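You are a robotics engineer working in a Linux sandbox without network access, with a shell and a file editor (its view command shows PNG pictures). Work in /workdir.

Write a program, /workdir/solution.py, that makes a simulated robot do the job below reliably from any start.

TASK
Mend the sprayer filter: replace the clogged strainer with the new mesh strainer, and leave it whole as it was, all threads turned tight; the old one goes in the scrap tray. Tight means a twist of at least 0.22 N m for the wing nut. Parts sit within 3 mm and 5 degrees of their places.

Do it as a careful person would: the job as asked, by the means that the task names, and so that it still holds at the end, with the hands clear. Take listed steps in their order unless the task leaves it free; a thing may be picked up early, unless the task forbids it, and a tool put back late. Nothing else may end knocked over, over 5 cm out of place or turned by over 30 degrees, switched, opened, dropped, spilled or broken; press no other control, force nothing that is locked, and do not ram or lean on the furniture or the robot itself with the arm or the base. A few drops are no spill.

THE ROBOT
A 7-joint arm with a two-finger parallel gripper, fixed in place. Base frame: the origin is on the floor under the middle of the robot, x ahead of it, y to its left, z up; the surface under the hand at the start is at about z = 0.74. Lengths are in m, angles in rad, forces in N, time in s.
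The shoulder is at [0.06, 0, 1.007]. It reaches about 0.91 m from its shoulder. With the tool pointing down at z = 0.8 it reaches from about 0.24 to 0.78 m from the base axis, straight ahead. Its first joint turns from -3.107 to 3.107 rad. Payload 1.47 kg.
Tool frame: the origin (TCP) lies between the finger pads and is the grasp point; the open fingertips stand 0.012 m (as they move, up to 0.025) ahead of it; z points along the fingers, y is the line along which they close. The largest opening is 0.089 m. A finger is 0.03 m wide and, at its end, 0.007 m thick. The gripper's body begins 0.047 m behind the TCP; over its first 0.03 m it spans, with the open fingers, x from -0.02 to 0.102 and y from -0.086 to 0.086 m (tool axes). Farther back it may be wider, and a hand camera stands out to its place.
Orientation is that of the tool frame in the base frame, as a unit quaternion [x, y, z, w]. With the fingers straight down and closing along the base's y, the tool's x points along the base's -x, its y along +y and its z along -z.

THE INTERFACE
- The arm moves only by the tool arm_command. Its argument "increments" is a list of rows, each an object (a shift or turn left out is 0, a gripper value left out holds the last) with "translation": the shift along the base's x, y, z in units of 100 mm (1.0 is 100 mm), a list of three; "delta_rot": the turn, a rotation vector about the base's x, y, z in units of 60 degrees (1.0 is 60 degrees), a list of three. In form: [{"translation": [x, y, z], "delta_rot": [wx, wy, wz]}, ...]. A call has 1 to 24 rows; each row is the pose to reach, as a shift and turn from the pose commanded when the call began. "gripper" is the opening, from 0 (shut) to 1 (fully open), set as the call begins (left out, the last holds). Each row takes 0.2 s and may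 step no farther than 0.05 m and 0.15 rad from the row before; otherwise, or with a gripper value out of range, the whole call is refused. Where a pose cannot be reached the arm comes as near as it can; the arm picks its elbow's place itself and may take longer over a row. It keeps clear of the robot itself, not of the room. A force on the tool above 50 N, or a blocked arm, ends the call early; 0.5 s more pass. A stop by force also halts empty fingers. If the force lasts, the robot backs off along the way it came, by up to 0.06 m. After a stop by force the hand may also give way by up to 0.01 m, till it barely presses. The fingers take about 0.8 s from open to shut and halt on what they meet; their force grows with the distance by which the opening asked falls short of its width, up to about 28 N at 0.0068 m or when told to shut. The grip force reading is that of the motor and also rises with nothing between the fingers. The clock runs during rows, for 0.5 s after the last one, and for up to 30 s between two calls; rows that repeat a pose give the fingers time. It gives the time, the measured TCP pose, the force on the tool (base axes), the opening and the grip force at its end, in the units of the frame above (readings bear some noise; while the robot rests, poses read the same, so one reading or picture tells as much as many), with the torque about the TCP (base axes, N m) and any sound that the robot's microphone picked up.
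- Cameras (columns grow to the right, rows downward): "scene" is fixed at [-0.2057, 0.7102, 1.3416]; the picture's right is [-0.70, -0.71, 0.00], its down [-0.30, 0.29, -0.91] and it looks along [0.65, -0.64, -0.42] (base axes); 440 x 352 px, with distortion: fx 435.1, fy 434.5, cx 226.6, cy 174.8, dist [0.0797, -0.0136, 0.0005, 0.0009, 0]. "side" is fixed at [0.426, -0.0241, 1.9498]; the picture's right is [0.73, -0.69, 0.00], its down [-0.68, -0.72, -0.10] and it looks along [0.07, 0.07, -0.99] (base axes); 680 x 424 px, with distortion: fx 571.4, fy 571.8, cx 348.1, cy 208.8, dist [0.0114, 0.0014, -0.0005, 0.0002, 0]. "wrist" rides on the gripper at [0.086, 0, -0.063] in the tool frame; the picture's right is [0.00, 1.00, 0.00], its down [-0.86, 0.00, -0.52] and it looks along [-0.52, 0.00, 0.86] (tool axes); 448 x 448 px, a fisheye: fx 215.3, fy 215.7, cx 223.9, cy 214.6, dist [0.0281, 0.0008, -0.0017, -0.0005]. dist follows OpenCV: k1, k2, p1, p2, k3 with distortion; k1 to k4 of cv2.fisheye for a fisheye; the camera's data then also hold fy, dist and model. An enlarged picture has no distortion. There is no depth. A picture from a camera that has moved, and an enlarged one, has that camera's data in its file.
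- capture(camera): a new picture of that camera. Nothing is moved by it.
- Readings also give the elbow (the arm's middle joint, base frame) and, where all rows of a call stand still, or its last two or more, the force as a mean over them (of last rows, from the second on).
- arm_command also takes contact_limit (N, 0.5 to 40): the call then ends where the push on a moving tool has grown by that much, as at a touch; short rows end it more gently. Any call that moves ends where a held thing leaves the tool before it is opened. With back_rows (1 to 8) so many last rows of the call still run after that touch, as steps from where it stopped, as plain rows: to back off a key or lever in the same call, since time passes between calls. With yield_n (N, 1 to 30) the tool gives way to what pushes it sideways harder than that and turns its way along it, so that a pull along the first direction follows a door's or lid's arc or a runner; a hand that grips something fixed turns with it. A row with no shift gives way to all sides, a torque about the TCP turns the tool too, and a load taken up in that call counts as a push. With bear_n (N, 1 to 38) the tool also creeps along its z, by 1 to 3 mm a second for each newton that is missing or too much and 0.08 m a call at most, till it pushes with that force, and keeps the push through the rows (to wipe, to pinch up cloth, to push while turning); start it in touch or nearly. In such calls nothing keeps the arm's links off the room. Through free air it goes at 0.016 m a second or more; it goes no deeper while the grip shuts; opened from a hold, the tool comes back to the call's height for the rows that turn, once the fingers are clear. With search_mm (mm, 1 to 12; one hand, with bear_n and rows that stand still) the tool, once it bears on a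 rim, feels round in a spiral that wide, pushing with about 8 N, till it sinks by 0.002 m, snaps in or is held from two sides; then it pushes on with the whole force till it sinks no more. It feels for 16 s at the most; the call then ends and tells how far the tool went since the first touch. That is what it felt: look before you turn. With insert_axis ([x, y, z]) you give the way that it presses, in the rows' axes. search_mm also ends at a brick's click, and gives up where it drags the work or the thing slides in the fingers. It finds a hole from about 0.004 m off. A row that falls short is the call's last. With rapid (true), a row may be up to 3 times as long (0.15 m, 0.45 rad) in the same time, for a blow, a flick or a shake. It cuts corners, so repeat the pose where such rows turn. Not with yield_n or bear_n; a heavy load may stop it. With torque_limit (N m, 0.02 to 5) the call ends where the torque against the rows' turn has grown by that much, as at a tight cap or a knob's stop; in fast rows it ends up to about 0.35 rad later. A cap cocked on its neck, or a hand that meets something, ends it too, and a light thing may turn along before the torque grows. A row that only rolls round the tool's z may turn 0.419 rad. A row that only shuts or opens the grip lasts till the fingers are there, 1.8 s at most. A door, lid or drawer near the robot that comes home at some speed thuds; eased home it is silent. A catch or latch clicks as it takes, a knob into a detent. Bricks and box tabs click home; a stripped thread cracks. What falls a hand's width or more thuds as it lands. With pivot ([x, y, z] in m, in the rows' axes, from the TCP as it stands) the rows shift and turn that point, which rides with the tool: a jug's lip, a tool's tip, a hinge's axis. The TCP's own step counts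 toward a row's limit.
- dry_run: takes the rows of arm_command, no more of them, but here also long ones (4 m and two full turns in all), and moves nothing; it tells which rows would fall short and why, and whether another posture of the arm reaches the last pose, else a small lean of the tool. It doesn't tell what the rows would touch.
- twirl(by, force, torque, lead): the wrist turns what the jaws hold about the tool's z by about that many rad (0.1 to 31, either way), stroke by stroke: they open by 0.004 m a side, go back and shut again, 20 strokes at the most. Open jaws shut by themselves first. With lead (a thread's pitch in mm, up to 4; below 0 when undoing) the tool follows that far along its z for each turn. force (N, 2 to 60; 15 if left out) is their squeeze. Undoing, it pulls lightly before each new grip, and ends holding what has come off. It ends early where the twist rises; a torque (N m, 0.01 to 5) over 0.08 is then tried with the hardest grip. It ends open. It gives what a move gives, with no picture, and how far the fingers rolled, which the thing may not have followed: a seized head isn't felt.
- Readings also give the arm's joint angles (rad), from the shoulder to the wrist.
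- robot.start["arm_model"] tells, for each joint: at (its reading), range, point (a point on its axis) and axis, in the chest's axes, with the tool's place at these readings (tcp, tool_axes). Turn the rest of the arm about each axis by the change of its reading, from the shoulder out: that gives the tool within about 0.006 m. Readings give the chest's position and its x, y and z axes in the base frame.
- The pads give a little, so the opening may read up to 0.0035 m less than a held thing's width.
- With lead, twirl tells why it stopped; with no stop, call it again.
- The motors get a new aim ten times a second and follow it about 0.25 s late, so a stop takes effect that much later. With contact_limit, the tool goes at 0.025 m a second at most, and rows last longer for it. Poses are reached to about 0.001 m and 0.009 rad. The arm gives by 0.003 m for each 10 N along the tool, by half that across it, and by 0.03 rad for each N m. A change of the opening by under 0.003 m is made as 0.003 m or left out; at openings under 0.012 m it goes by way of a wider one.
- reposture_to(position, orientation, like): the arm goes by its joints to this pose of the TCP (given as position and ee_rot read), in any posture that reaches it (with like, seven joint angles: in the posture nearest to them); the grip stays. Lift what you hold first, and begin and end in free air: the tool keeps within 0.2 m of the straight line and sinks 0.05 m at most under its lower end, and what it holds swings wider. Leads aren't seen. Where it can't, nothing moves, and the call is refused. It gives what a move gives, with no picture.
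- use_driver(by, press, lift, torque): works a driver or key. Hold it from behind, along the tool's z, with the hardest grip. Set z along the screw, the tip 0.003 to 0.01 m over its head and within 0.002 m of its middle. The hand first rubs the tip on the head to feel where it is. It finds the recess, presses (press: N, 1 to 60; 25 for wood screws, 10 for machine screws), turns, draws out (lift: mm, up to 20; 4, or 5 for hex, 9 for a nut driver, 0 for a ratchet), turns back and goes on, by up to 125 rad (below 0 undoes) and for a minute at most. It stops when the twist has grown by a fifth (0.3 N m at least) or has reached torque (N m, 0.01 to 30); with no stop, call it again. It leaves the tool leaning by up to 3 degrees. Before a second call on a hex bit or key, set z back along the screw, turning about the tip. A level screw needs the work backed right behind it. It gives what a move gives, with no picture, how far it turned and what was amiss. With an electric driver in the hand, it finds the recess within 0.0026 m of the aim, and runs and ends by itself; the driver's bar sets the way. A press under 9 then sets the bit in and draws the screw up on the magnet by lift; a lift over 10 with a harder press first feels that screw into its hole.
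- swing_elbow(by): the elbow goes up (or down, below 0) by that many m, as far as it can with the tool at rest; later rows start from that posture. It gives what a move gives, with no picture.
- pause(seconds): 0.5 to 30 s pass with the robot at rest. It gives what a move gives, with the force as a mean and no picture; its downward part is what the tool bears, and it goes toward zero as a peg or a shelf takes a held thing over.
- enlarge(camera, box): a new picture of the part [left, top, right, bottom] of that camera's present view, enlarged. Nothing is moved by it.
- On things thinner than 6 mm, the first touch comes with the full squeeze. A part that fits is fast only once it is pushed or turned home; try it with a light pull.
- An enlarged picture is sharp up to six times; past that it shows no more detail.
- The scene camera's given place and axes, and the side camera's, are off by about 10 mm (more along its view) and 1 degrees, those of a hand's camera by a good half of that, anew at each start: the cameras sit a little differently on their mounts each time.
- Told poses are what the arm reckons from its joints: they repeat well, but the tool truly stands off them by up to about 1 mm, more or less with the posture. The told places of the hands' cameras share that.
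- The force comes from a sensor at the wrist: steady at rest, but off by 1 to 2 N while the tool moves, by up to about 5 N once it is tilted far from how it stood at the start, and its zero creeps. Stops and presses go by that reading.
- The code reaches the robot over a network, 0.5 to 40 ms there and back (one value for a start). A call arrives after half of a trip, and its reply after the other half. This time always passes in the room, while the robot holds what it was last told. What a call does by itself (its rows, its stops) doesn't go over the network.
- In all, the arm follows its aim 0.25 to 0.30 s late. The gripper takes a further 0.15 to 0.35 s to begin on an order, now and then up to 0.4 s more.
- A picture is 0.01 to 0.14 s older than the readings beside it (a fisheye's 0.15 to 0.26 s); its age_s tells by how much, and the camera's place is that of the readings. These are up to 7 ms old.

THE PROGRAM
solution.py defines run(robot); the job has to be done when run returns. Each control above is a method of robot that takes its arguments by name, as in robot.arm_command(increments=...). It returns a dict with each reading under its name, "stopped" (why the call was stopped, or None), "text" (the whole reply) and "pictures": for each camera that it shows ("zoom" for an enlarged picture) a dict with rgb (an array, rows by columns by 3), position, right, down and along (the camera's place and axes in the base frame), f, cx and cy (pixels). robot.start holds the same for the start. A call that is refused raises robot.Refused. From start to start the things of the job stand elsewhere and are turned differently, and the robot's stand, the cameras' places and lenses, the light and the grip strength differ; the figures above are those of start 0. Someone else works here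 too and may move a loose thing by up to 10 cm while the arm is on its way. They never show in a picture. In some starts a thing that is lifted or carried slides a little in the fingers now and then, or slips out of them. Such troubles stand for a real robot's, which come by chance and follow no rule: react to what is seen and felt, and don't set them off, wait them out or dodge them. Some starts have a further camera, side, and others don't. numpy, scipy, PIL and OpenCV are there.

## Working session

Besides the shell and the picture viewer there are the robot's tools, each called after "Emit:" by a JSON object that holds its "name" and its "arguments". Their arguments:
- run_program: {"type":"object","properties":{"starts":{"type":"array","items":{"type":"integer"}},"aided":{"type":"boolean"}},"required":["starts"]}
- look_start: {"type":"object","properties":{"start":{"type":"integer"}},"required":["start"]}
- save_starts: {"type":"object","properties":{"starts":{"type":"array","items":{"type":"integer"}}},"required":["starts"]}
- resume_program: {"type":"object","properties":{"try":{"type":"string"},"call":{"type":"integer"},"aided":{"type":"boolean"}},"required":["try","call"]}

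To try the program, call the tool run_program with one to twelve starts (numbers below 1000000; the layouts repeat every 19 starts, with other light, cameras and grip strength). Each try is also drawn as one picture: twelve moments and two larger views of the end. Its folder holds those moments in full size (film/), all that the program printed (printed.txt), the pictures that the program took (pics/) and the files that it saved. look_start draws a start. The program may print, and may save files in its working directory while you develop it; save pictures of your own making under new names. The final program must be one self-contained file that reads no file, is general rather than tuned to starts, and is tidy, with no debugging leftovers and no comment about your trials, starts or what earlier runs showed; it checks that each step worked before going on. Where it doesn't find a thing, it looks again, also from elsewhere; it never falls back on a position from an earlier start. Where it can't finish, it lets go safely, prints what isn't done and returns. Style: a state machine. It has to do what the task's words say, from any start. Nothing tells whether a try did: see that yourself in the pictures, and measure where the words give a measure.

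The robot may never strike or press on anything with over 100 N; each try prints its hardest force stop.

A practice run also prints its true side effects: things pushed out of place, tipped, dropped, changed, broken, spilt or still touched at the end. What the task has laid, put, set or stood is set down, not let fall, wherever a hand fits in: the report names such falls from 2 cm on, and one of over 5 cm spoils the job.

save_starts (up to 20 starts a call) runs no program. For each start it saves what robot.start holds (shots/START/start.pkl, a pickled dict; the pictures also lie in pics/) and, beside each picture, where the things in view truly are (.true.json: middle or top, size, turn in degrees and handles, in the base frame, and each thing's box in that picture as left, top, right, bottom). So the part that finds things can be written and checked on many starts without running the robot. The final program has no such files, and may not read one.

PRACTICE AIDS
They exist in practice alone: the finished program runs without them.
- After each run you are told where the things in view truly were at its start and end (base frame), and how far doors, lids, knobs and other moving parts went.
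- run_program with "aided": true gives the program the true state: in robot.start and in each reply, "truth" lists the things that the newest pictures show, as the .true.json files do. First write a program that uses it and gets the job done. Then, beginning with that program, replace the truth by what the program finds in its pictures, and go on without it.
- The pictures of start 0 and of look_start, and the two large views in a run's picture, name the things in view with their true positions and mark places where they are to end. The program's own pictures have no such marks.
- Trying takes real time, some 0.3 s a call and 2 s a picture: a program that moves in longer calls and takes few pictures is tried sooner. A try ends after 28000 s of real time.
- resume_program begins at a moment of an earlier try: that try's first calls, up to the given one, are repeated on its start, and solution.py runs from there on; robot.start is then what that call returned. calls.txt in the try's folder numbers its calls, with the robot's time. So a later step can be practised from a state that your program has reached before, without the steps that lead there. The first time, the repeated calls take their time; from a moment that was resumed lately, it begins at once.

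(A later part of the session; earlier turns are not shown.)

View /workdir/dev/a.png

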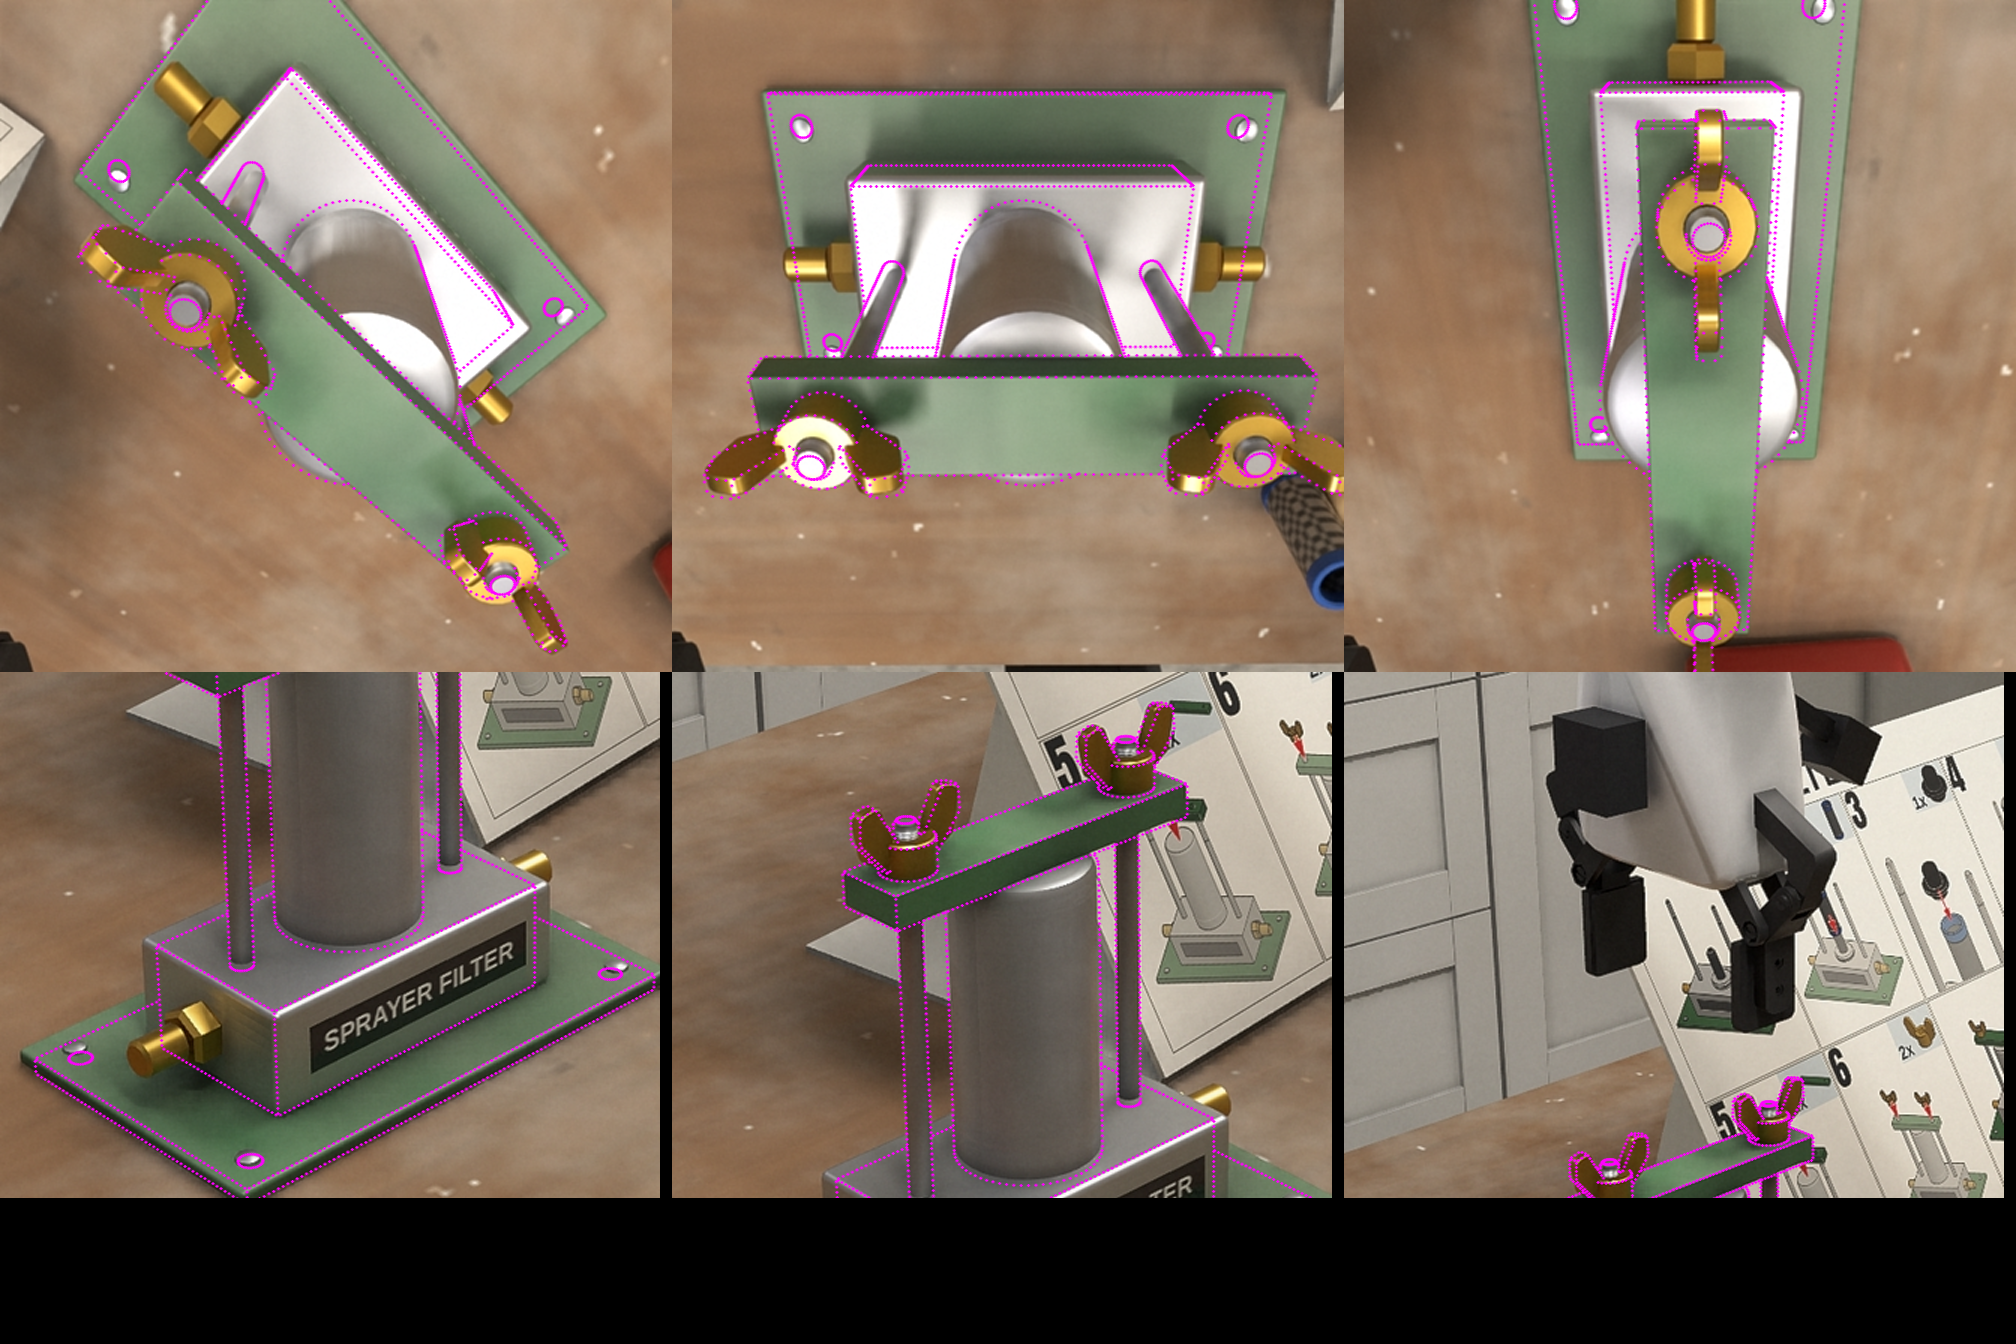

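```bash
cd /workdir && ls -la . dev src runs shots | head -120 && cat src/00_head.py src/10_geometry.py src/30_view.py
```

```text
.:
total 40
drwxr-xr-x  8 agent agent 4096 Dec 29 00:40 .
drwxr-xr-x 22 root  root  4096 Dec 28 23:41 ..
drwxr-xr-x  2 agent agent 4096 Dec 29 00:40 dev
drwxr-xr-x  2 agent agent 4096 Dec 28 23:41 pics
drwxr-xr-x 19 agent agent 4096 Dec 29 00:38 runs
drwxr-xr-x 21 agent agent 4096 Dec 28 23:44 shots
-rw-r--r--  1 agent agent 4830 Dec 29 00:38 solution.py
drwxr-xr-x  2 agent agent 4096 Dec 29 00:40 src
drwxr-xr-x  3 agent agent 4096 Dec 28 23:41 start0

dev:
total 12984
drwxr-xr-x 2 agent agent    4096 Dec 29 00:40 .
drwxr-xr-x 8 agent agent    4096 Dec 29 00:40 ..
-rw-r--r-- 1 agent agent 3014772 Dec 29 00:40 a.png
-rw-r--r-- 1 agent agent    3730 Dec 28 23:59 base.py
-rw-r--r-- 1 agent agent    1100 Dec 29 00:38 e1.py
-rw-r--r-- 1 agent agent    2133 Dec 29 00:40 geo.py
-rw-r--r-- 1 agent agent     540 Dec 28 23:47 mont.py
-rw-r--r-- 1 agent agent 4615540 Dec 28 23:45 s.png
-rw-r--r-- 1 agent agent     692 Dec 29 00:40 t1.py
-rw-r--r-- 1 agent agent 5630114 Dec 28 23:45 w.png

runs:
total 76
drwxr-xr-x 19 agent agent 4096 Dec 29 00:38 .
drwxr-xr-x  8 agent agent 4096 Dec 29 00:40 ..
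drwxr-xr-x  4 agent agent 4096 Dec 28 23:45 002_start0
drwxr-xr-x  4 agent agent 4096 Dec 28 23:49 003_start0
drwxr-xr-x  4 agent agent 4096 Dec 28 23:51 004_start0
drwxr-xr-x  4 agent agent 4096 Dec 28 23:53 005_start0
drwxr-xr-x  4 agent agent 4096 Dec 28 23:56 006_start0
drwxr-xr-x  4 agent agent 4096 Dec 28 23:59 007_start0
drwxr-xr-x  4 agent agent 4096 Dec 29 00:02 008_start0
drwxr-xr-x  4 agent agent 4096 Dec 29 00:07 009_start0
drwxr-xr-x  4 agent agent 4096 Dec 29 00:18 010_start0
drwxr-xr-x  4 agent agent 4096 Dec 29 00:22 011_start0
drwxr-xr-x  4 agent agent 4096 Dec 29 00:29 012_start0
drwxr-xr-x  4 agent agent 4096 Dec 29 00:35 013_start0
drwxr-xr-x  4 agent agent 4096 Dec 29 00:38 014_start0
drwxr-xr-x  4 agent agent 4096 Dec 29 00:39 015_start0
drwxr-xr-x  4 agent agent 4096 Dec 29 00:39 015_start1
drwxr-xr-x  4 agent agent 4096 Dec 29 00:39 015_start16
drwxr-xr-x  4 agent agent 4096 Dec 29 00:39 015_start7

shots:
total 84
drwxr-xr-x 21 agent agent 4096 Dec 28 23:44 .
drwxr-xr-x  8 agent agent 4096 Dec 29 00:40 ..
drwxr-xr-x  3 agent agent 4096 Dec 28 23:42 0
drwxr-xr-x  3 agent agent 4096 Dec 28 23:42 1
drwxr-xr-x  3 agent agent 4096 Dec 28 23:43 10
drwxr-xr-x  3 agent agent 4096 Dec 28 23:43 11
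drwxr-xr-x  3 agent agent 4096 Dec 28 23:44 12
drwxr-xr-x  3 agent agent 4096 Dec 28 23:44 13
drwxr-xr-x  3 agent agent 4096 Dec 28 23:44 14
drwxr-xr-x  3 agent agent 4096 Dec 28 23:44 15
drwxr-xr-x  3 agent agent 4096 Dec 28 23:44 16
drwxr-xr-x  3 agent agent 4096 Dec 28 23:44 17
drwxr-xr-x  3 agent agent 4096 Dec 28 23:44 18
drwxr-xr-x  3 agent agent 4096 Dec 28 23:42 2
drwxr-xr-x  3 agent agent 4096 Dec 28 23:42 3
drwxr-xr-x  3 agent agent 4096 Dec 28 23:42 4
drwxr-xr-x  3 agent agent 4096 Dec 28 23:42 5
drwxr-xr-x  3 agent agent 4096 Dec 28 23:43 6
drwxr-xr-x  3 agent agent 4096 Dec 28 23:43 7
drwxr-xr-x  3 agent agent 4096 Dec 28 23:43 8
drwxr-xr-x  3 agent agent 4096 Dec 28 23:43 9

src:
total 28
drwxr-xr-x 2 agent agent 4096 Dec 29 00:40 .
drwxr-xr-x 8 agent agent 4096 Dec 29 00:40 ..
-rw-r--r-- 1 agent agent  486 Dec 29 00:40 00_head.py
-rw-r--r-- 1 agent agent 5461 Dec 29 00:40 10_geometry.py
-rw-r--r-- 1 agent agent 6455 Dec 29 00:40 30_view.py
"""Mends the sprayer filter: takes it apart, scraps the clogged strainer, fits the new one, closes it.

The parts are known by their shapes and colours. Their places are found by fitting these shapes to the
hand camera's pictures, before every grip and again while they are held. The job itself is the state
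machine in class Job.
"""
import math

import cv2
import numpy as np
from scipy import ndimage
from scipy.spatial import ConvexHull
from scipy.spatial.transform import Rotation

# ---------------------------------------------------------------- geometry

UP = np.array([0.0, 0.0, 1.0])
MM = 0.001


def unit(v):
    return v / (np.linalg.norm(v, axis=-1, keepdims=True) + 1e-12)


def wrap(angle, period=2 * math.pi):
    return (angle + period / 2) % period - period / 2


def turn(vector):
    return Rotation.from_rotvec(vector).as_matrix()


def about_x(angle):
    return turn([angle, 0, 0])


def about_y(angle):
    return turn([0, angle, 0])


def about_z(angle):
    return turn([0, 0, angle])


class Pose:
    """A rigid placement: x -> R x + p."""

    def __init__(self, p=(0, 0, 0), R=None):
        self.p = np.array(p, float)
        self.R = np.eye(3) if R is None else np.array(R, float)

    def __matmul__(self, other):
        return Pose(self.R @ other.p + self.p, self.R @ other.R)

    def __call__(self, points):
        return np.asarray(points) @ self.R.T + self.p

    def inverse(self):
        return Pose(-self.R.T @ self.p, self.R.T)

    def shifted(self, shift):
        return Pose(self.p + shift, self.R)

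    def nudged(self, step):
        """Shifted by step[:3] and turned about its own origin by step[3:], in the outer axes."""
        return Pose(self.p + step[:3], turn(step[3:]) @ self.R)

    @property
    def yaw(self):
        return math.atan2(self.R[1, 0], self.R[0, 0])

    @property
    def tilt(self):
        return math.acos(np.clip(self.R[2, 2], -1, 1))


class Solid:
    """A convex solid: its corners, face planes and edges with the normals on their two sides."""

    def __init__(self, corners, colour=None):
        self.corners = np.array(corners, float)
        self.colour = colour
        hull = ConvexHull(self.corners)
        self.planes = np.unique(hull.equations.round(7), axis=0)
        self.edges = []
        for face, (simplex, neighbours) in enumerate(zip(hull.simplices, hull.neighbors)):
            for k, other in enumerate(neighbours):
                one, two = hull.equations[face, :3], hull.equations[other, :3]
                if other > face and one @ two < 0.99999:
                    ends = self.corners[np.delete(simplex, k)]
                    self.edges.append((ends[0], ends[1], one, two, one @ two < 0.6))

    def hides(self, points, eye):
        """Which points have this solid between them and the eye."""
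        height = points @ self.planes[:, :3].T + self.planes[:, 3] + 0.25 * MM
        rate = (eye - points) @ self.planes[:, :3].T
        with np.errstate(divide="ignore", invalid="ignore"):
            crossing = -height / rate
        enter = np.where(rate < 0, crossing, 0).max(axis=1)
        leave = np.where(rate >= 0, crossing, 1).min(axis=1)
        return enter < leave

    def distance(self, points):
        """A lower bound of the points' distance from the solid; below zero inside it."""
        return (points @ self.planes[:, :3].T + self.planes[:, 3]).max(axis=1)


def circle(radius, z, x=0.0, y=0.0, count=32):
    angles = np.arange(count) * 2 * math.pi / count
    return MM * np.column_stack([x + radius * np.cos(angles), y + radius * np.sin(angles), np.full(count, z)])


def lathe(profile, colour=None, x=0.0, y=0.0):
    """A turned solid from (radius, z) pairs in mm."""
    return Solid(np.vstack([circle(radius, z, x, y) for radius, z in profile]), colour)


def block(xs, ys, zs, colour=None):
    """A box from its limits in mm."""
    return Solid([(x * MM, y * MM, z * MM) for x in xs for y in ys for z in zs], colour)


class Shape:
    """Solids with rims (radius, z, x, y, facing) drawn on them, and points along all their edges."""

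    def __init__(self, solids, rims=(), spacing=1.5):
        self.solids, self.rims = list(solids), list(rims)
        self.corners = np.vstack([solid.corners for solid in self.solids])
        edges = [edge for solid in self.solids for edge in solid.edges]
        for radius, z, x, y, facing in rims:
            ring = circle(radius, z, x, y)
            edges += [(a, b, facing * UP, facing * UP, True) for a, b in zip(ring, np.roll(ring, 1, axis=0))]
        samples = []
        for a, b, one, two, sharp in edges:
            count = max(1, round(np.linalg.norm(b - a) / (spacing * MM)))
            along = unit(b - a)
            samples += [(*(a + (b - a) * (k + 0.5) / count), *along, *one, *two, sharp) for k in range(count)]
        table = np.array(samples, float)
        self.points, self.tangents = table[:, 0:3], table[:, 3:6]
        self.sides = table[:, 6:9], table[:, 9:12]
        self.sharp = table[:, 12] > 0

    def hides(self, points, eye):
        hidden = np.zeros(len(points), bool)
        for solid in self.solids:
            hidden |= solid.hides(points, eye)
        return hidden

    def distance(self, points):
        return np.min([solid.distance(points) for solid in self.solids], axis=0)

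    def outline(self, pose, eye, covers=()):
        """The edge points (own frame) and tangents that show from the eye; covers are (shape, pose)."""
        own_eye = pose.inverse()(eye)
        one, two = (((own_eye - self.points) * side).sum(axis=1) > 0 for side in self.sides)
        chosen = np.flatnonzero((one ^ two) | (self.sharp & one))
        chosen = chosen[~self.hides(self.points[chosen], own_eye)]
        for shape, place in covers:
            back = place.inverse()
            chosen = chosen[~shape.hides(back(pose(self.points[chosen])), back(eye))]
        return self.points[chosen], self.tangents[chosen]
# ---------------------------------------------------------------- pictures and edge fitting


class View:
    """One picture with its camera. mount is the camera's true pose in its told frame."""

    def __init__(self, picture, mount=None, covers=()):
        self.rgb = np.asarray(picture["rgb"], np.float32)
        self.size = np.array(self.rgb.shape[1::-1])
        self.told = Pose(picture["position"], np.column_stack([picture[k] for k in ("right", "down", "along")]))
        self.mount = mount or Pose()
        self.focal = np.array([picture["f"], picture.get("fy", picture["f"])], float)
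        self.centre = np.array([picture["cx"], picture["cy"]], float)
        self.model, self.dist = picture.get("model"), picture.get("dist")
        self.covers = list(covers)
        self.tones = cv2.GaussianBlur(16 * np.sqrt(self.rgb + 4), (0, 0), 0.7)

    @property
    def camera(self):
        return self.told @ self.mount

    def project(self, points, mount=None):
        local = (self.told @ (mount or self.mount)).inverse()(points)
        if self.model == "fisheye":
            aside = np.hypot(local[..., 0], local[..., 1])[..., None] + 1e-9
            angle = np.minimum(np.arctan2(aside, local[..., 2:]), 1.5)
            flat = local[..., :2] / aside * angle * np.polyval([*self.dist[::-1], 1], angle ** 2)
        else:
            flat = local[..., :2] / np.maximum(local[..., 2:], 1e-3)
            if self.model:
                square = np.minimum((flat ** 2).sum(axis=-1, keepdims=True), 1.0)
                flat = flat * (1 + self.dist[0] * square + self.dist[1] * square ** 2)
        return flat * self.focal + self.centre - 0.5

    def inside(self, pixels, margin=0):
        return ((pixels >= margin) & (pixels <= self.size - 1 - margin)).all(axis=-1)

    def edge_pixels(self, points, tangents, mount=None):
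        """Pixels of edge points, and the edges' normals in the picture."""
        pixels = self.project(points, mount)
        along = unit(self.project(points + 1e-4 * tangents, mount) - pixels)
        return pixels, along[:, ::-1] * [-1, 1]

    def steps(self, pixels, normals, reach, keep=4):
        """Offsets and strengths of the strongest colour steps across each edge, within reach pixels."""
        offsets = np.arange(-reach - 1, reach + 1.25, 0.5)
        profile = 0
        for aside in (-1.5, 0, 1.5):
            spots = (pixels + aside * normals[:, ::-1] * [1, -1])[:, None] + offsets[:, None] * normals[:, None]
            profile = profile + cv2.remap(self.tones, spots.astype(np.float32), None, cv2.INTER_LINEAR,
                                          borderMode=cv2.BORDER_REPLICATE) / 3
        slope = np.linalg.norm(2 * ndimage.gaussian_filter1d(profile, 1.2, axis=1, order=1), axis=2)
        before, here, after = slope[:, :-2], slope[:, 1:-1], slope[:, 2:]
        peaks = np.where((here > before) & (here >= after), here, 0)
        exact = offsets[1:-1] + 0.25 * (before - after) / np.minimum(before - 2 * here + after, -1e-6)
        best = np.argsort(-peaks, axis=1)[:, :keep]
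        strength = np.take_along_axis(peaks, best, axis=1)
        return np.where(strength > 0, np.take_along_axis(exact, best, axis=1), 0), strength


def trust(strength):
    """How surely a colour step of this strength is an edge and not grain."""
    return strength ** 3 / (strength ** 3 + 5.0 ** 3)


class Fit:
    """A fitted pose, the camera's mount, and the share of the shape's outline that the pictures bear out."""

    def __init__(self, pose, mount, support):
        self.pose, self.mount, self.support = pose, mount, support


def fit_shape(shape, pose, views, freedom, reaches=(10, 5, 3), mount_freedom=None, covers=(), carriers=None):
    """Moves the shape till its edges lie on the pictures' edges.

    freedom holds the likely errors of the pose (three shifts, three turns). With mount_freedom the
    camera's mount is fitted too. With carriers, the pose is in the frame that carriers gives per view.
    """
    carriers = carriers or [Pose()] * len(views)
    scale = np.array([*freedom, *(np.zeros(6) if mount_freedom is None else mount_freedom)], float)
    free = np.flatnonzero(scale > 0)
    mount0 = views[0].mount

    def unpack(x):
        step = np.zeros(12)
        step[free] = x * scale[free]
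        return pose.nudged(step[:6]), (mount0.nudged(step[6:]) if mount_freedom is not None else None)

    x, support = np.zeros(len(free)), 0.0
    for reach in reaches:
        here, mount = unpack(x)
        rows, offsets, strengths = [], [], []
        for view, carrier in zip(views, carriers):
            placed = carrier @ here
            eye = (view.told @ (mount or view.mount)).p
            points, tangents = shape.outline(placed, eye, [*view.covers, *covers])
            pixels, normals = view.edge_pixels(placed(points), tangents @ placed.R.T, mount)
            seen = view.inside(pixels, 3)
            if seen.sum() < 5:
                continue
            points, pixels, normals = points[seen], pixels[seen], normals[seen]
            columns = []
            for k in range(len(x)):
                there, other = unpack(x + 0.01 * np.eye(len(x))[k])
                columns.append(((view.project((carrier @ there)(points), other) - pixels) * normals).sum(axis=1) / 0.01)
            offset, strength = view.steps(pixels, normals, reach)
            rows.append(np.column_stack(columns))
            offsets.append(offset)
            strengths.append(strength)
        if not rows:
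            return Fit(here, mount, 0.0)
        rows, offsets, strengths = np.vstack(rows), np.vstack(offsets), np.vstack(strengths)
        sure = trust(strengths)
        merit = sure * np.sqrt(strengths / (strengths.max(axis=1, keepdims=True) + 1e-9))
        step = np.zeros(len(x))
        for blur in np.geomspace(reach / 2, max(0.7, reach / 6), 8):
            misses = offsets - (rows @ step)[:, None]
            weights = merit * np.exp(-0.5 * (misses / blur) ** 2)
            weights /= weights.sum(axis=1, keepdims=True) + 0.25
            weights /= 6 * blur ** 2
            normal = rows.T @ (rows * weights.sum(axis=1)[:, None]) + np.eye(len(x))
            step += np.linalg.solve(normal, rows.T @ (weights * misses).sum(axis=1) - x - step)
        x += step
        misses = offsets - (rows @ step)[:, None]
        support = float((sure * np.exp(-0.5 * (misses / 1.5) ** 2)).max(axis=1).mean())
    return Fit(*unpack(x), support)
```

```bash
cd /workdir && cat dev/geo.py dev/t1.py dev/base.py dev/e1.py dev/mont.py
```

```text
import json,glob,sys,pickle
for f in ('00_head','10_geometry','30_view'): exec(open('/workdir/src/%s.py'%f).read())
np.set_printoptions(precision=4,suppress=True,linewidth=170)
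def load(f):
    j=json.load(open(f[:-4]+'.json')); j['rgb']=cv2.imread(f)[:,:,::-1].copy(); return j
def draw(view,items,scale=2,covers=()):
    im=cv2.resize(view.rgb[:,:,::-1].astype(np.uint8),None,fx=scale,fy=scale,interpolation=cv2.INTER_CUBIC)
    for shape,pose in items:
        pts,_=shape.outline(pose,view.camera.p,[*view.covers,*covers])
        for u,v in view.project(pose(pts)):
            if abs(u)<2000 and abs(v)<2000: cv2.circle(im,(int((u+0.5)*scale*16-8),int((v+0.5)*scale*16-8)),14,(255,0,255),-1,cv2.LINE_AA,4)
    return im
def sheet(ims,cols,out='/workdir/dev/a.png'):
    H=max(i.shape[0] for i in ims); W=max(i.shape[1] for i in ims)
    ims=[np.pad(i,((0,H-i.shape[0]),(0,W-i.shape[1]),(0,0))) for i in ims]
    ims+=[ims[0]*0]*(-len(ims)%cols)
    cv2.imwrite(out,np.vstack([np.hstack(ims[k:k+cols]) for k in range(0,len(ims),cols)]))
D=dict(px=95,py=55,pz=6,sx=84,sy=44,sr=4,bx=60,by=30,bz=46,hr=25.4,hz=154,hb=2,st=183,sc=1.5,nh=11,nr=9.5,wt=2.25,
       w0x=5,w1x=9.5,w1z=2,w2x=20.5,w2z=15,w3x=20,w3z=24,w4x=14,w4z=25.5,nhole=4.2,bossr=22,spr=10,spz=100,spc=3,spl=5,bhole=4.75)
def nut_solids(D,x=0,z=0):
    prof=[(D['w0x'],D['nh']),(D['w1x'],D['w1z']),(D['w2x'],D['w2z']),(D['w3x'],D['w3z']),(D['w4x'],D['w4z'])]
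    return [lathe([(D['nr'],z),(D['nr'],z+D['nh'])],x=x)]+[Solid([((x+s*a)*MM,t*D['wt']*MM,(z+b)*MM) for a,b in prof for t in(-1,1)]) for s in(-1,1)]
def base_solids(D):
    return [block((-D['px'],D['px']),(-D['py'],D['py']),(0,D['pz'])),block((-D['bx'],D['bx']),(-D['by'],D['by']),(D['pz'],D['bz']))]+[lathe([(4,D['bz']),(4,D['st']-D['sc']),(4-D['sc']*0.7,D['st'])],x=s*48) for s in(-1,1)]
def screws(D): return [(D['sr'],D['pz']+0.3,a*D['sx'],b*D['sy'],1) for a in(-1,1) for b in(-1,1)]
def whole(D):
    return Shape(base_solids(D)+[lathe([(D['hr'],D['bz']),(D['hr'],D['hz']-D['hb']),(D['hr']-D['hb'],D['hz'])]),block((-64,64),(-13,13),(154,166))]+nut_solids(D,48,166)+nut_solids(D,-48,166),screws(D),2)
exec(open('/workdir/dev/geo.py').read())
fs=sorted(glob.glob('runs/015_start0/pics/*zoom.png'))
V=[View(load(f)) for f in fs[:7]]
sh=whole(D); P=Pose([0.52,0.07,0.74],about_z(-math.pi/2))
fit=fit_shape(sh,P,V,[.003,.003,.0002,0,0,.02],reaches=(25,20,12,8,5,3),mount_freedom=[.006]*3+[.01]*3)
print(fit.pose.p,fit.pose.yaw,fit.mount.p,Rotation.from_matrix(fit.mount.R).as_rotvec(),fit.support)
for v in V: v.mount=fit.mount
S=[View(load(f)) for f in fs[7:]]
f2=fit_shape(sh,fit.pose,S[:2],[0]*6,reaches=(50,40,25,12,8,5,3),mount_freedom=[.01]*3+[.02]*3); print(f2.support,f2.mount.p)
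for v in S: v.mount=f2.mount
sheet([draw(v,[(sh,fit.pose)],1.5) for v in (V[0],V[5],V[6],S[0],S[1],S[2])],3)
import math, time
import numpy as np, cv2
from scipy.spatial.transform import Rotation as Rot
np.set_printoptions(precision=4,suppress=True,linewidth=160)
R0=np.diag([-1.,1,-1])
def rz(a): return Rot.from_euler('z',a).as_matrix()
def down(yaw): return rz(yaw)@R0
class Arm:
    def __init__(s,robot):
        s.r=robot; s.take(robot.start); s.cp=s.p.copy(); s.cR=s.R.copy(); s.verbose=True
    def take(s,o):
        if 'position' in o:
            s.o=o; s.p=np.array(o['position']); s.R=Rot.from_quat(o['ee_rot']).as_matrix()
        return o
    def show(s,tag=''):
        o=s.o
        ex={k:v for k,v in o.items() if k not in('t','position','ee_rot','force','torque','grip_width','grip_force','joint angles','stopped','text','pictures','truth','elbow','chest position','chest axes','arm_model','mean force',"joints allow a turn about the tool's z of") and not k.startswith('stopped')}
        print(tag,'t',o['t'],'p',s.p,'yaw %.1f'%s.yaw(),'F',o.get('mean force',o['force']),'T',o['torque'],'w',o['grip_width'],'gf',o['grip_force'],(o['stopped'] or '')[:90],ex or '')
    def yaw(s):
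        M=s.R@R0.T; return math.degrees(math.atan2(M[1,0],M[0,0]))
    def sync(s): s.cp=s.p.copy(); s.cR=s.R.copy()
    def move(s,p=None,R=None,step=0.04,rstep=0.14,hold=0,rv=None,**kw):
        p=s.cp if p is None else np.array(p,float); R=s.cR if R is None else R
        d=p-s.cp
        if rv is None: rv=Rot.from_matrix(R@s.cR.T).as_rotvec()
        else: R=Rot.from_rotvec(rv).as_matrix()@s.cR
        n=max(1,math.ceil(np.linalg.norm(d)/step),math.ceil(np.linalg.norm(rv)/rstep))
        done=0
        while done<n:
            k=min(n-done,24-hold)
            rows=[{'translation':list(d*i/n*10),'delta_rot':list(rv*i/n/(math.pi/3))} for i in range(1,k+1)]
            done+=k
            if done==n: rows+=[rows[-1]]*hold
            o=s.take(s.r.arm_command(increments=rows,**kw))
            if o['stopped']: break
        s.cp=p.copy(); s.cR=R.copy()
        if o['stopped'] or 'bear_n' in kw or 'yield_n' in kw: s.sync()
        if s.verbose: s.show('mv%s%s'%(p,kw or ''))
        return o
    def grip(s,w):
        o=s.take(s.r.arm_command(increments=[{'translation':[0,0,0]}],gripper=min(1,max(0,w/0.0888))))
        if o['stopped']: s.sync()
        if s.verbose: s.show('grip %.4f'%w)
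        return o
    def posture(s,p,R,like=None):
        kw={} if like is None else {'like':list(like)}
        o=s.take(s.r.reposture_to(position=list(p),orientation=list(Rot.from_matrix(R).as_quat()),**kw))
        s.cp=np.array(p,float); s.cR=R.copy()
        if s.verbose: s.show('posture')
        return o
    def zoom(s,cam,P,half):
        pic=(s.r.start['pictures'].get(cam) or s.r.capture(camera=cam)['pictures'][cam]) if cam!='wrist' else None
        if cam=='wrist':
            c=s.wc
            pos=s.p+s.R@c['p']; M=c['M']@s.R.T
            v=M@(np.array(P)-pos); th=math.atan2(math.hypot(v[0],v[1]),v[2]); k=c['dist']
            thd=th*(1+k[0]*th**2+k[1]*th**4+k[2]*th**6+k[3]*th**8); r=math.hypot(v[0],v[1])+1e-12
            u=c['cx']+c['f']*thd*v[0]/r; w=c['cy']+c['f']*thd*v[1]/r
        else:
            v=np.array([pic['right'],pic['down'],pic['along']])@(np.array(P)-pic['position'])
            u=pic['cx']+pic['f']*v[0]/v[2]; w=pic['cy']+pic['f']*v[1]/v[2]
        return s.r.enlarge(camera=cam,box=[int(u-half),int(w-half),int(u+half),int(w+half)])
    def initcam(s):
        pic=s.r.start['pictures'].get('wrist') or s.r.capture(camera='wrist')['pictures']['wrist']
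        M=np.array([pic['right'],pic['down'],pic['along']])
        s.wc=dict(p=s.R.T@(pic['position']-s.p),M=M@s.R,f=pic['f'],cx=pic['cx'],cy=pic['cy'],dist=pic['dist'])
def truth(o):
    for t in o.get('truth',[]): print('   ',t)
def pose(yaw,pitch=0): return down(math.radians(yaw))@Rot.from_euler('y',math.radians(pitch)).as_matrix()
def run(robot):
    a=Arm(robot); a.initcam(); a.verbose=False
    tr=[t for t in robot.start['truth'] if t['name']=='clamp bar'][0]
    x,y=tr['centre'][:2]; phi=math.atan2(y,x-0.06); y0=tr['yaw']+90
    a.posture([0.06+0.42*math.cos(phi),0.42*math.sin(phi),1.15],down(phi+math.pi),like=[phi,-0.2,0,1.6,0,1.8,0]); a.move(hold=2); robot.capture(camera='wrist')
    a.move([x,y,1.05],pose(y0+135))
    for yaw in (45,135,225,315):
        a.move([x,y,1.0],pose(y0+yaw),hold=2); a.zoom('wrist',[x,y,0.85],85); a.show()
    for yaw in (270,180,90):
        a.move([x,y,1.0],pose(y0+yaw),hold=2); a.zoom('wrist',[x,y,0.85],85)
    a.grip(0); a.move([x,y,0.94]); a.move([x,y,0.92],step=0.002,contact_limit=3); a.show('touch')
    a.move([x,y,1.0],hold=2)
    for w in (0,0.03,0.06,0.0888):
        a.grip(w); robot.capture(camera='wrist')
    a.zoom('scene',[x,y,0.8],36); a.zoom('scene',[x,y,0.89],36); a.zoom('scene',[x,y,1.04],50)
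    a.move(R=pose(y0+180),hold=2); a.zoom('scene',[x,y,1.04],50)
import cv2,sys,glob,numpy as np,os
# usage: mont.py out cols height files...
out=sys.argv[1]; cols=int(sys.argv[2]); H=int(sys.argv[3]); fs=sys.argv[4:]
ims=[]
for f in fs:
    i=cv2.imread(f); i=cv2.resize(i,(int(i.shape[1]*H/i.shape[0]),H),interpolation=cv2.INTER_CUBIC)
    cv2.putText(i,os.path.basename(f)[:-4],(3,14),0,0.5,(0,255,255),1); ims.append(i)
rows=[np.hstack(ims[k:k+cols]) for k in range(0,len(ims),cols)]
W=max(r.shape[1] for r in rows)
cv2.imwrite(out,np.vstack([np.pad(r,((0,0),(0,W-r.shape[1]),(0,0))) for r in rows]))
```

```bash
cd /workdir && ls runs/015_start0/pics runs/014_start0/pics && cat shots/0/pics/000_wrist.true.json | head -c 3000; ls shots/0/pics; python3 dev/mont.py dev/a.png 3 600 $(ls runs/015_start0/pics/*zoom.png | sed -n '1p;2p;5p;6p;8p;9p')
```

```text
runs/014_start0/pics:
303_zoom.json
303_zoom.png
304_wrist.json
304_wrist.png
308_zoom.json
308_zoom.png
310_zoom.json
310_zoom.png
312_zoom.json
312_zoom.png
319_zoom.json
319_zoom.png
323_zoom.json
323_zoom.png
327_zoom.json
327_zoom.png
332_zoom.json
332_zoom.png
336_zoom.json
336_zoom.png
340_zoom.json
340_zoom.png
344_zoom.json
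344_zoom.png
349_zoom.json
349_zoom.png
353_zoom.json
353_zoom.png
357_zoom.json
357_zoom.png
361_zoom.json
361_zoom.png
366_zoom.json
366_zoom.png
370_zoom.json
370_zoom.png
374_zoom.json
374_zoom.png
378_zoom.json
378_zoom.png
383_zoom.json
383_zoom.png
387_zoom.json
387_zoom.png
391_zoom.json
391_zoom.png
394_wrist.json
394_wrist.png
395_scene.json
395_scene.png
396_zoom.json
396_zoom.png
397_scene.json
397_scene.png
398_zoom.json
398_zoom.png
399_scene.json
399_scene.png
400_zoom.json
400_zoom.png
401_scene.json
401_scene.png
402_zoom.json
402_zoom.png

runs/015_start0/pics:
000_scene.json
000_scene.png
000_side.json
000_side.png
000_wrist.json
000_wrist.png
003_wrist.json
003_wrist.png
007_zoom.json
007_zoom.png
010_zoom.json
010_zoom.png
012_zoom.json
012_zoom.png
015_zoom.json
015_zoom.png
017_zoom.json
017_zoom.png
020_zoom.json
020_zoom.png
022_zoom.json
022_zoom.png
029_wrist.json
029_wrist.png
032_wrist.json
032_wrist.png
034_wrist.json
034_wrist.png
036_wrist.json
036_wrist.png
037_zoom.json
037_zoom.png
038_zoom.json
038_zoom.png
039_zoom.json
039_zoom.png
042_zoom.json
042_zoom.png
{"time_s": 0.0, "things": [{"name": "mesh strainer", "centre": [0.397, -0.067, 0.778], "size": [0.028, 0.028, 0.076], "yaw": -146.0, "tilt": 0, "foot_top_z": [0.74, 0.816], "box": [143, 118, 165, 137]}, {"name": "filter housing", "centre": [0.52, 0.07, 0.84], "size": [0.051, 0.051, 0.108], "yaw": -90.0, "tilt": 0, "foot_top_z": [0.786, 0.894], "box": [201, 167, 226, 208]}, {"name": "clamp bar", "centre": [0.52, 0.07, 0.9], "size": [0.128, 0.026, 0.012], "yaw": -90.0, "tilt": 0, "foot_top_z": [0.894, 0.906], "box": [179, 192, 248, 207]}, {"name": "wing nut", "centre": [0.52, 0.118, 0.919], "size": [0.041, 0.019, 0.026], "yaw": -90.0, "tilt": 0, "foot_top_z": [0.906, 0.931], "box":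 [228, 196, 250, 208]}, {"name": "wing nut", "centre": [0.52, 0.022, 0.919], "size": [0.041, 0.019, 0.026], "yaw": -90.0, "tilt": 0, "foot_top_z": [0.906, 0.931], "box": [175, 196, 197, 208]}, {"name": "scrap tray", "top": [0.455, 0.379, 0.744], "size": [0.158, 0.118], "yaw": -85.0}]}000_scene.json
000_scene.png
000_scene.true.json
000_side.json
000_side.png
000_side.true.json
000_wrist.json
000_wrist.png
000_wrist.true.json
```

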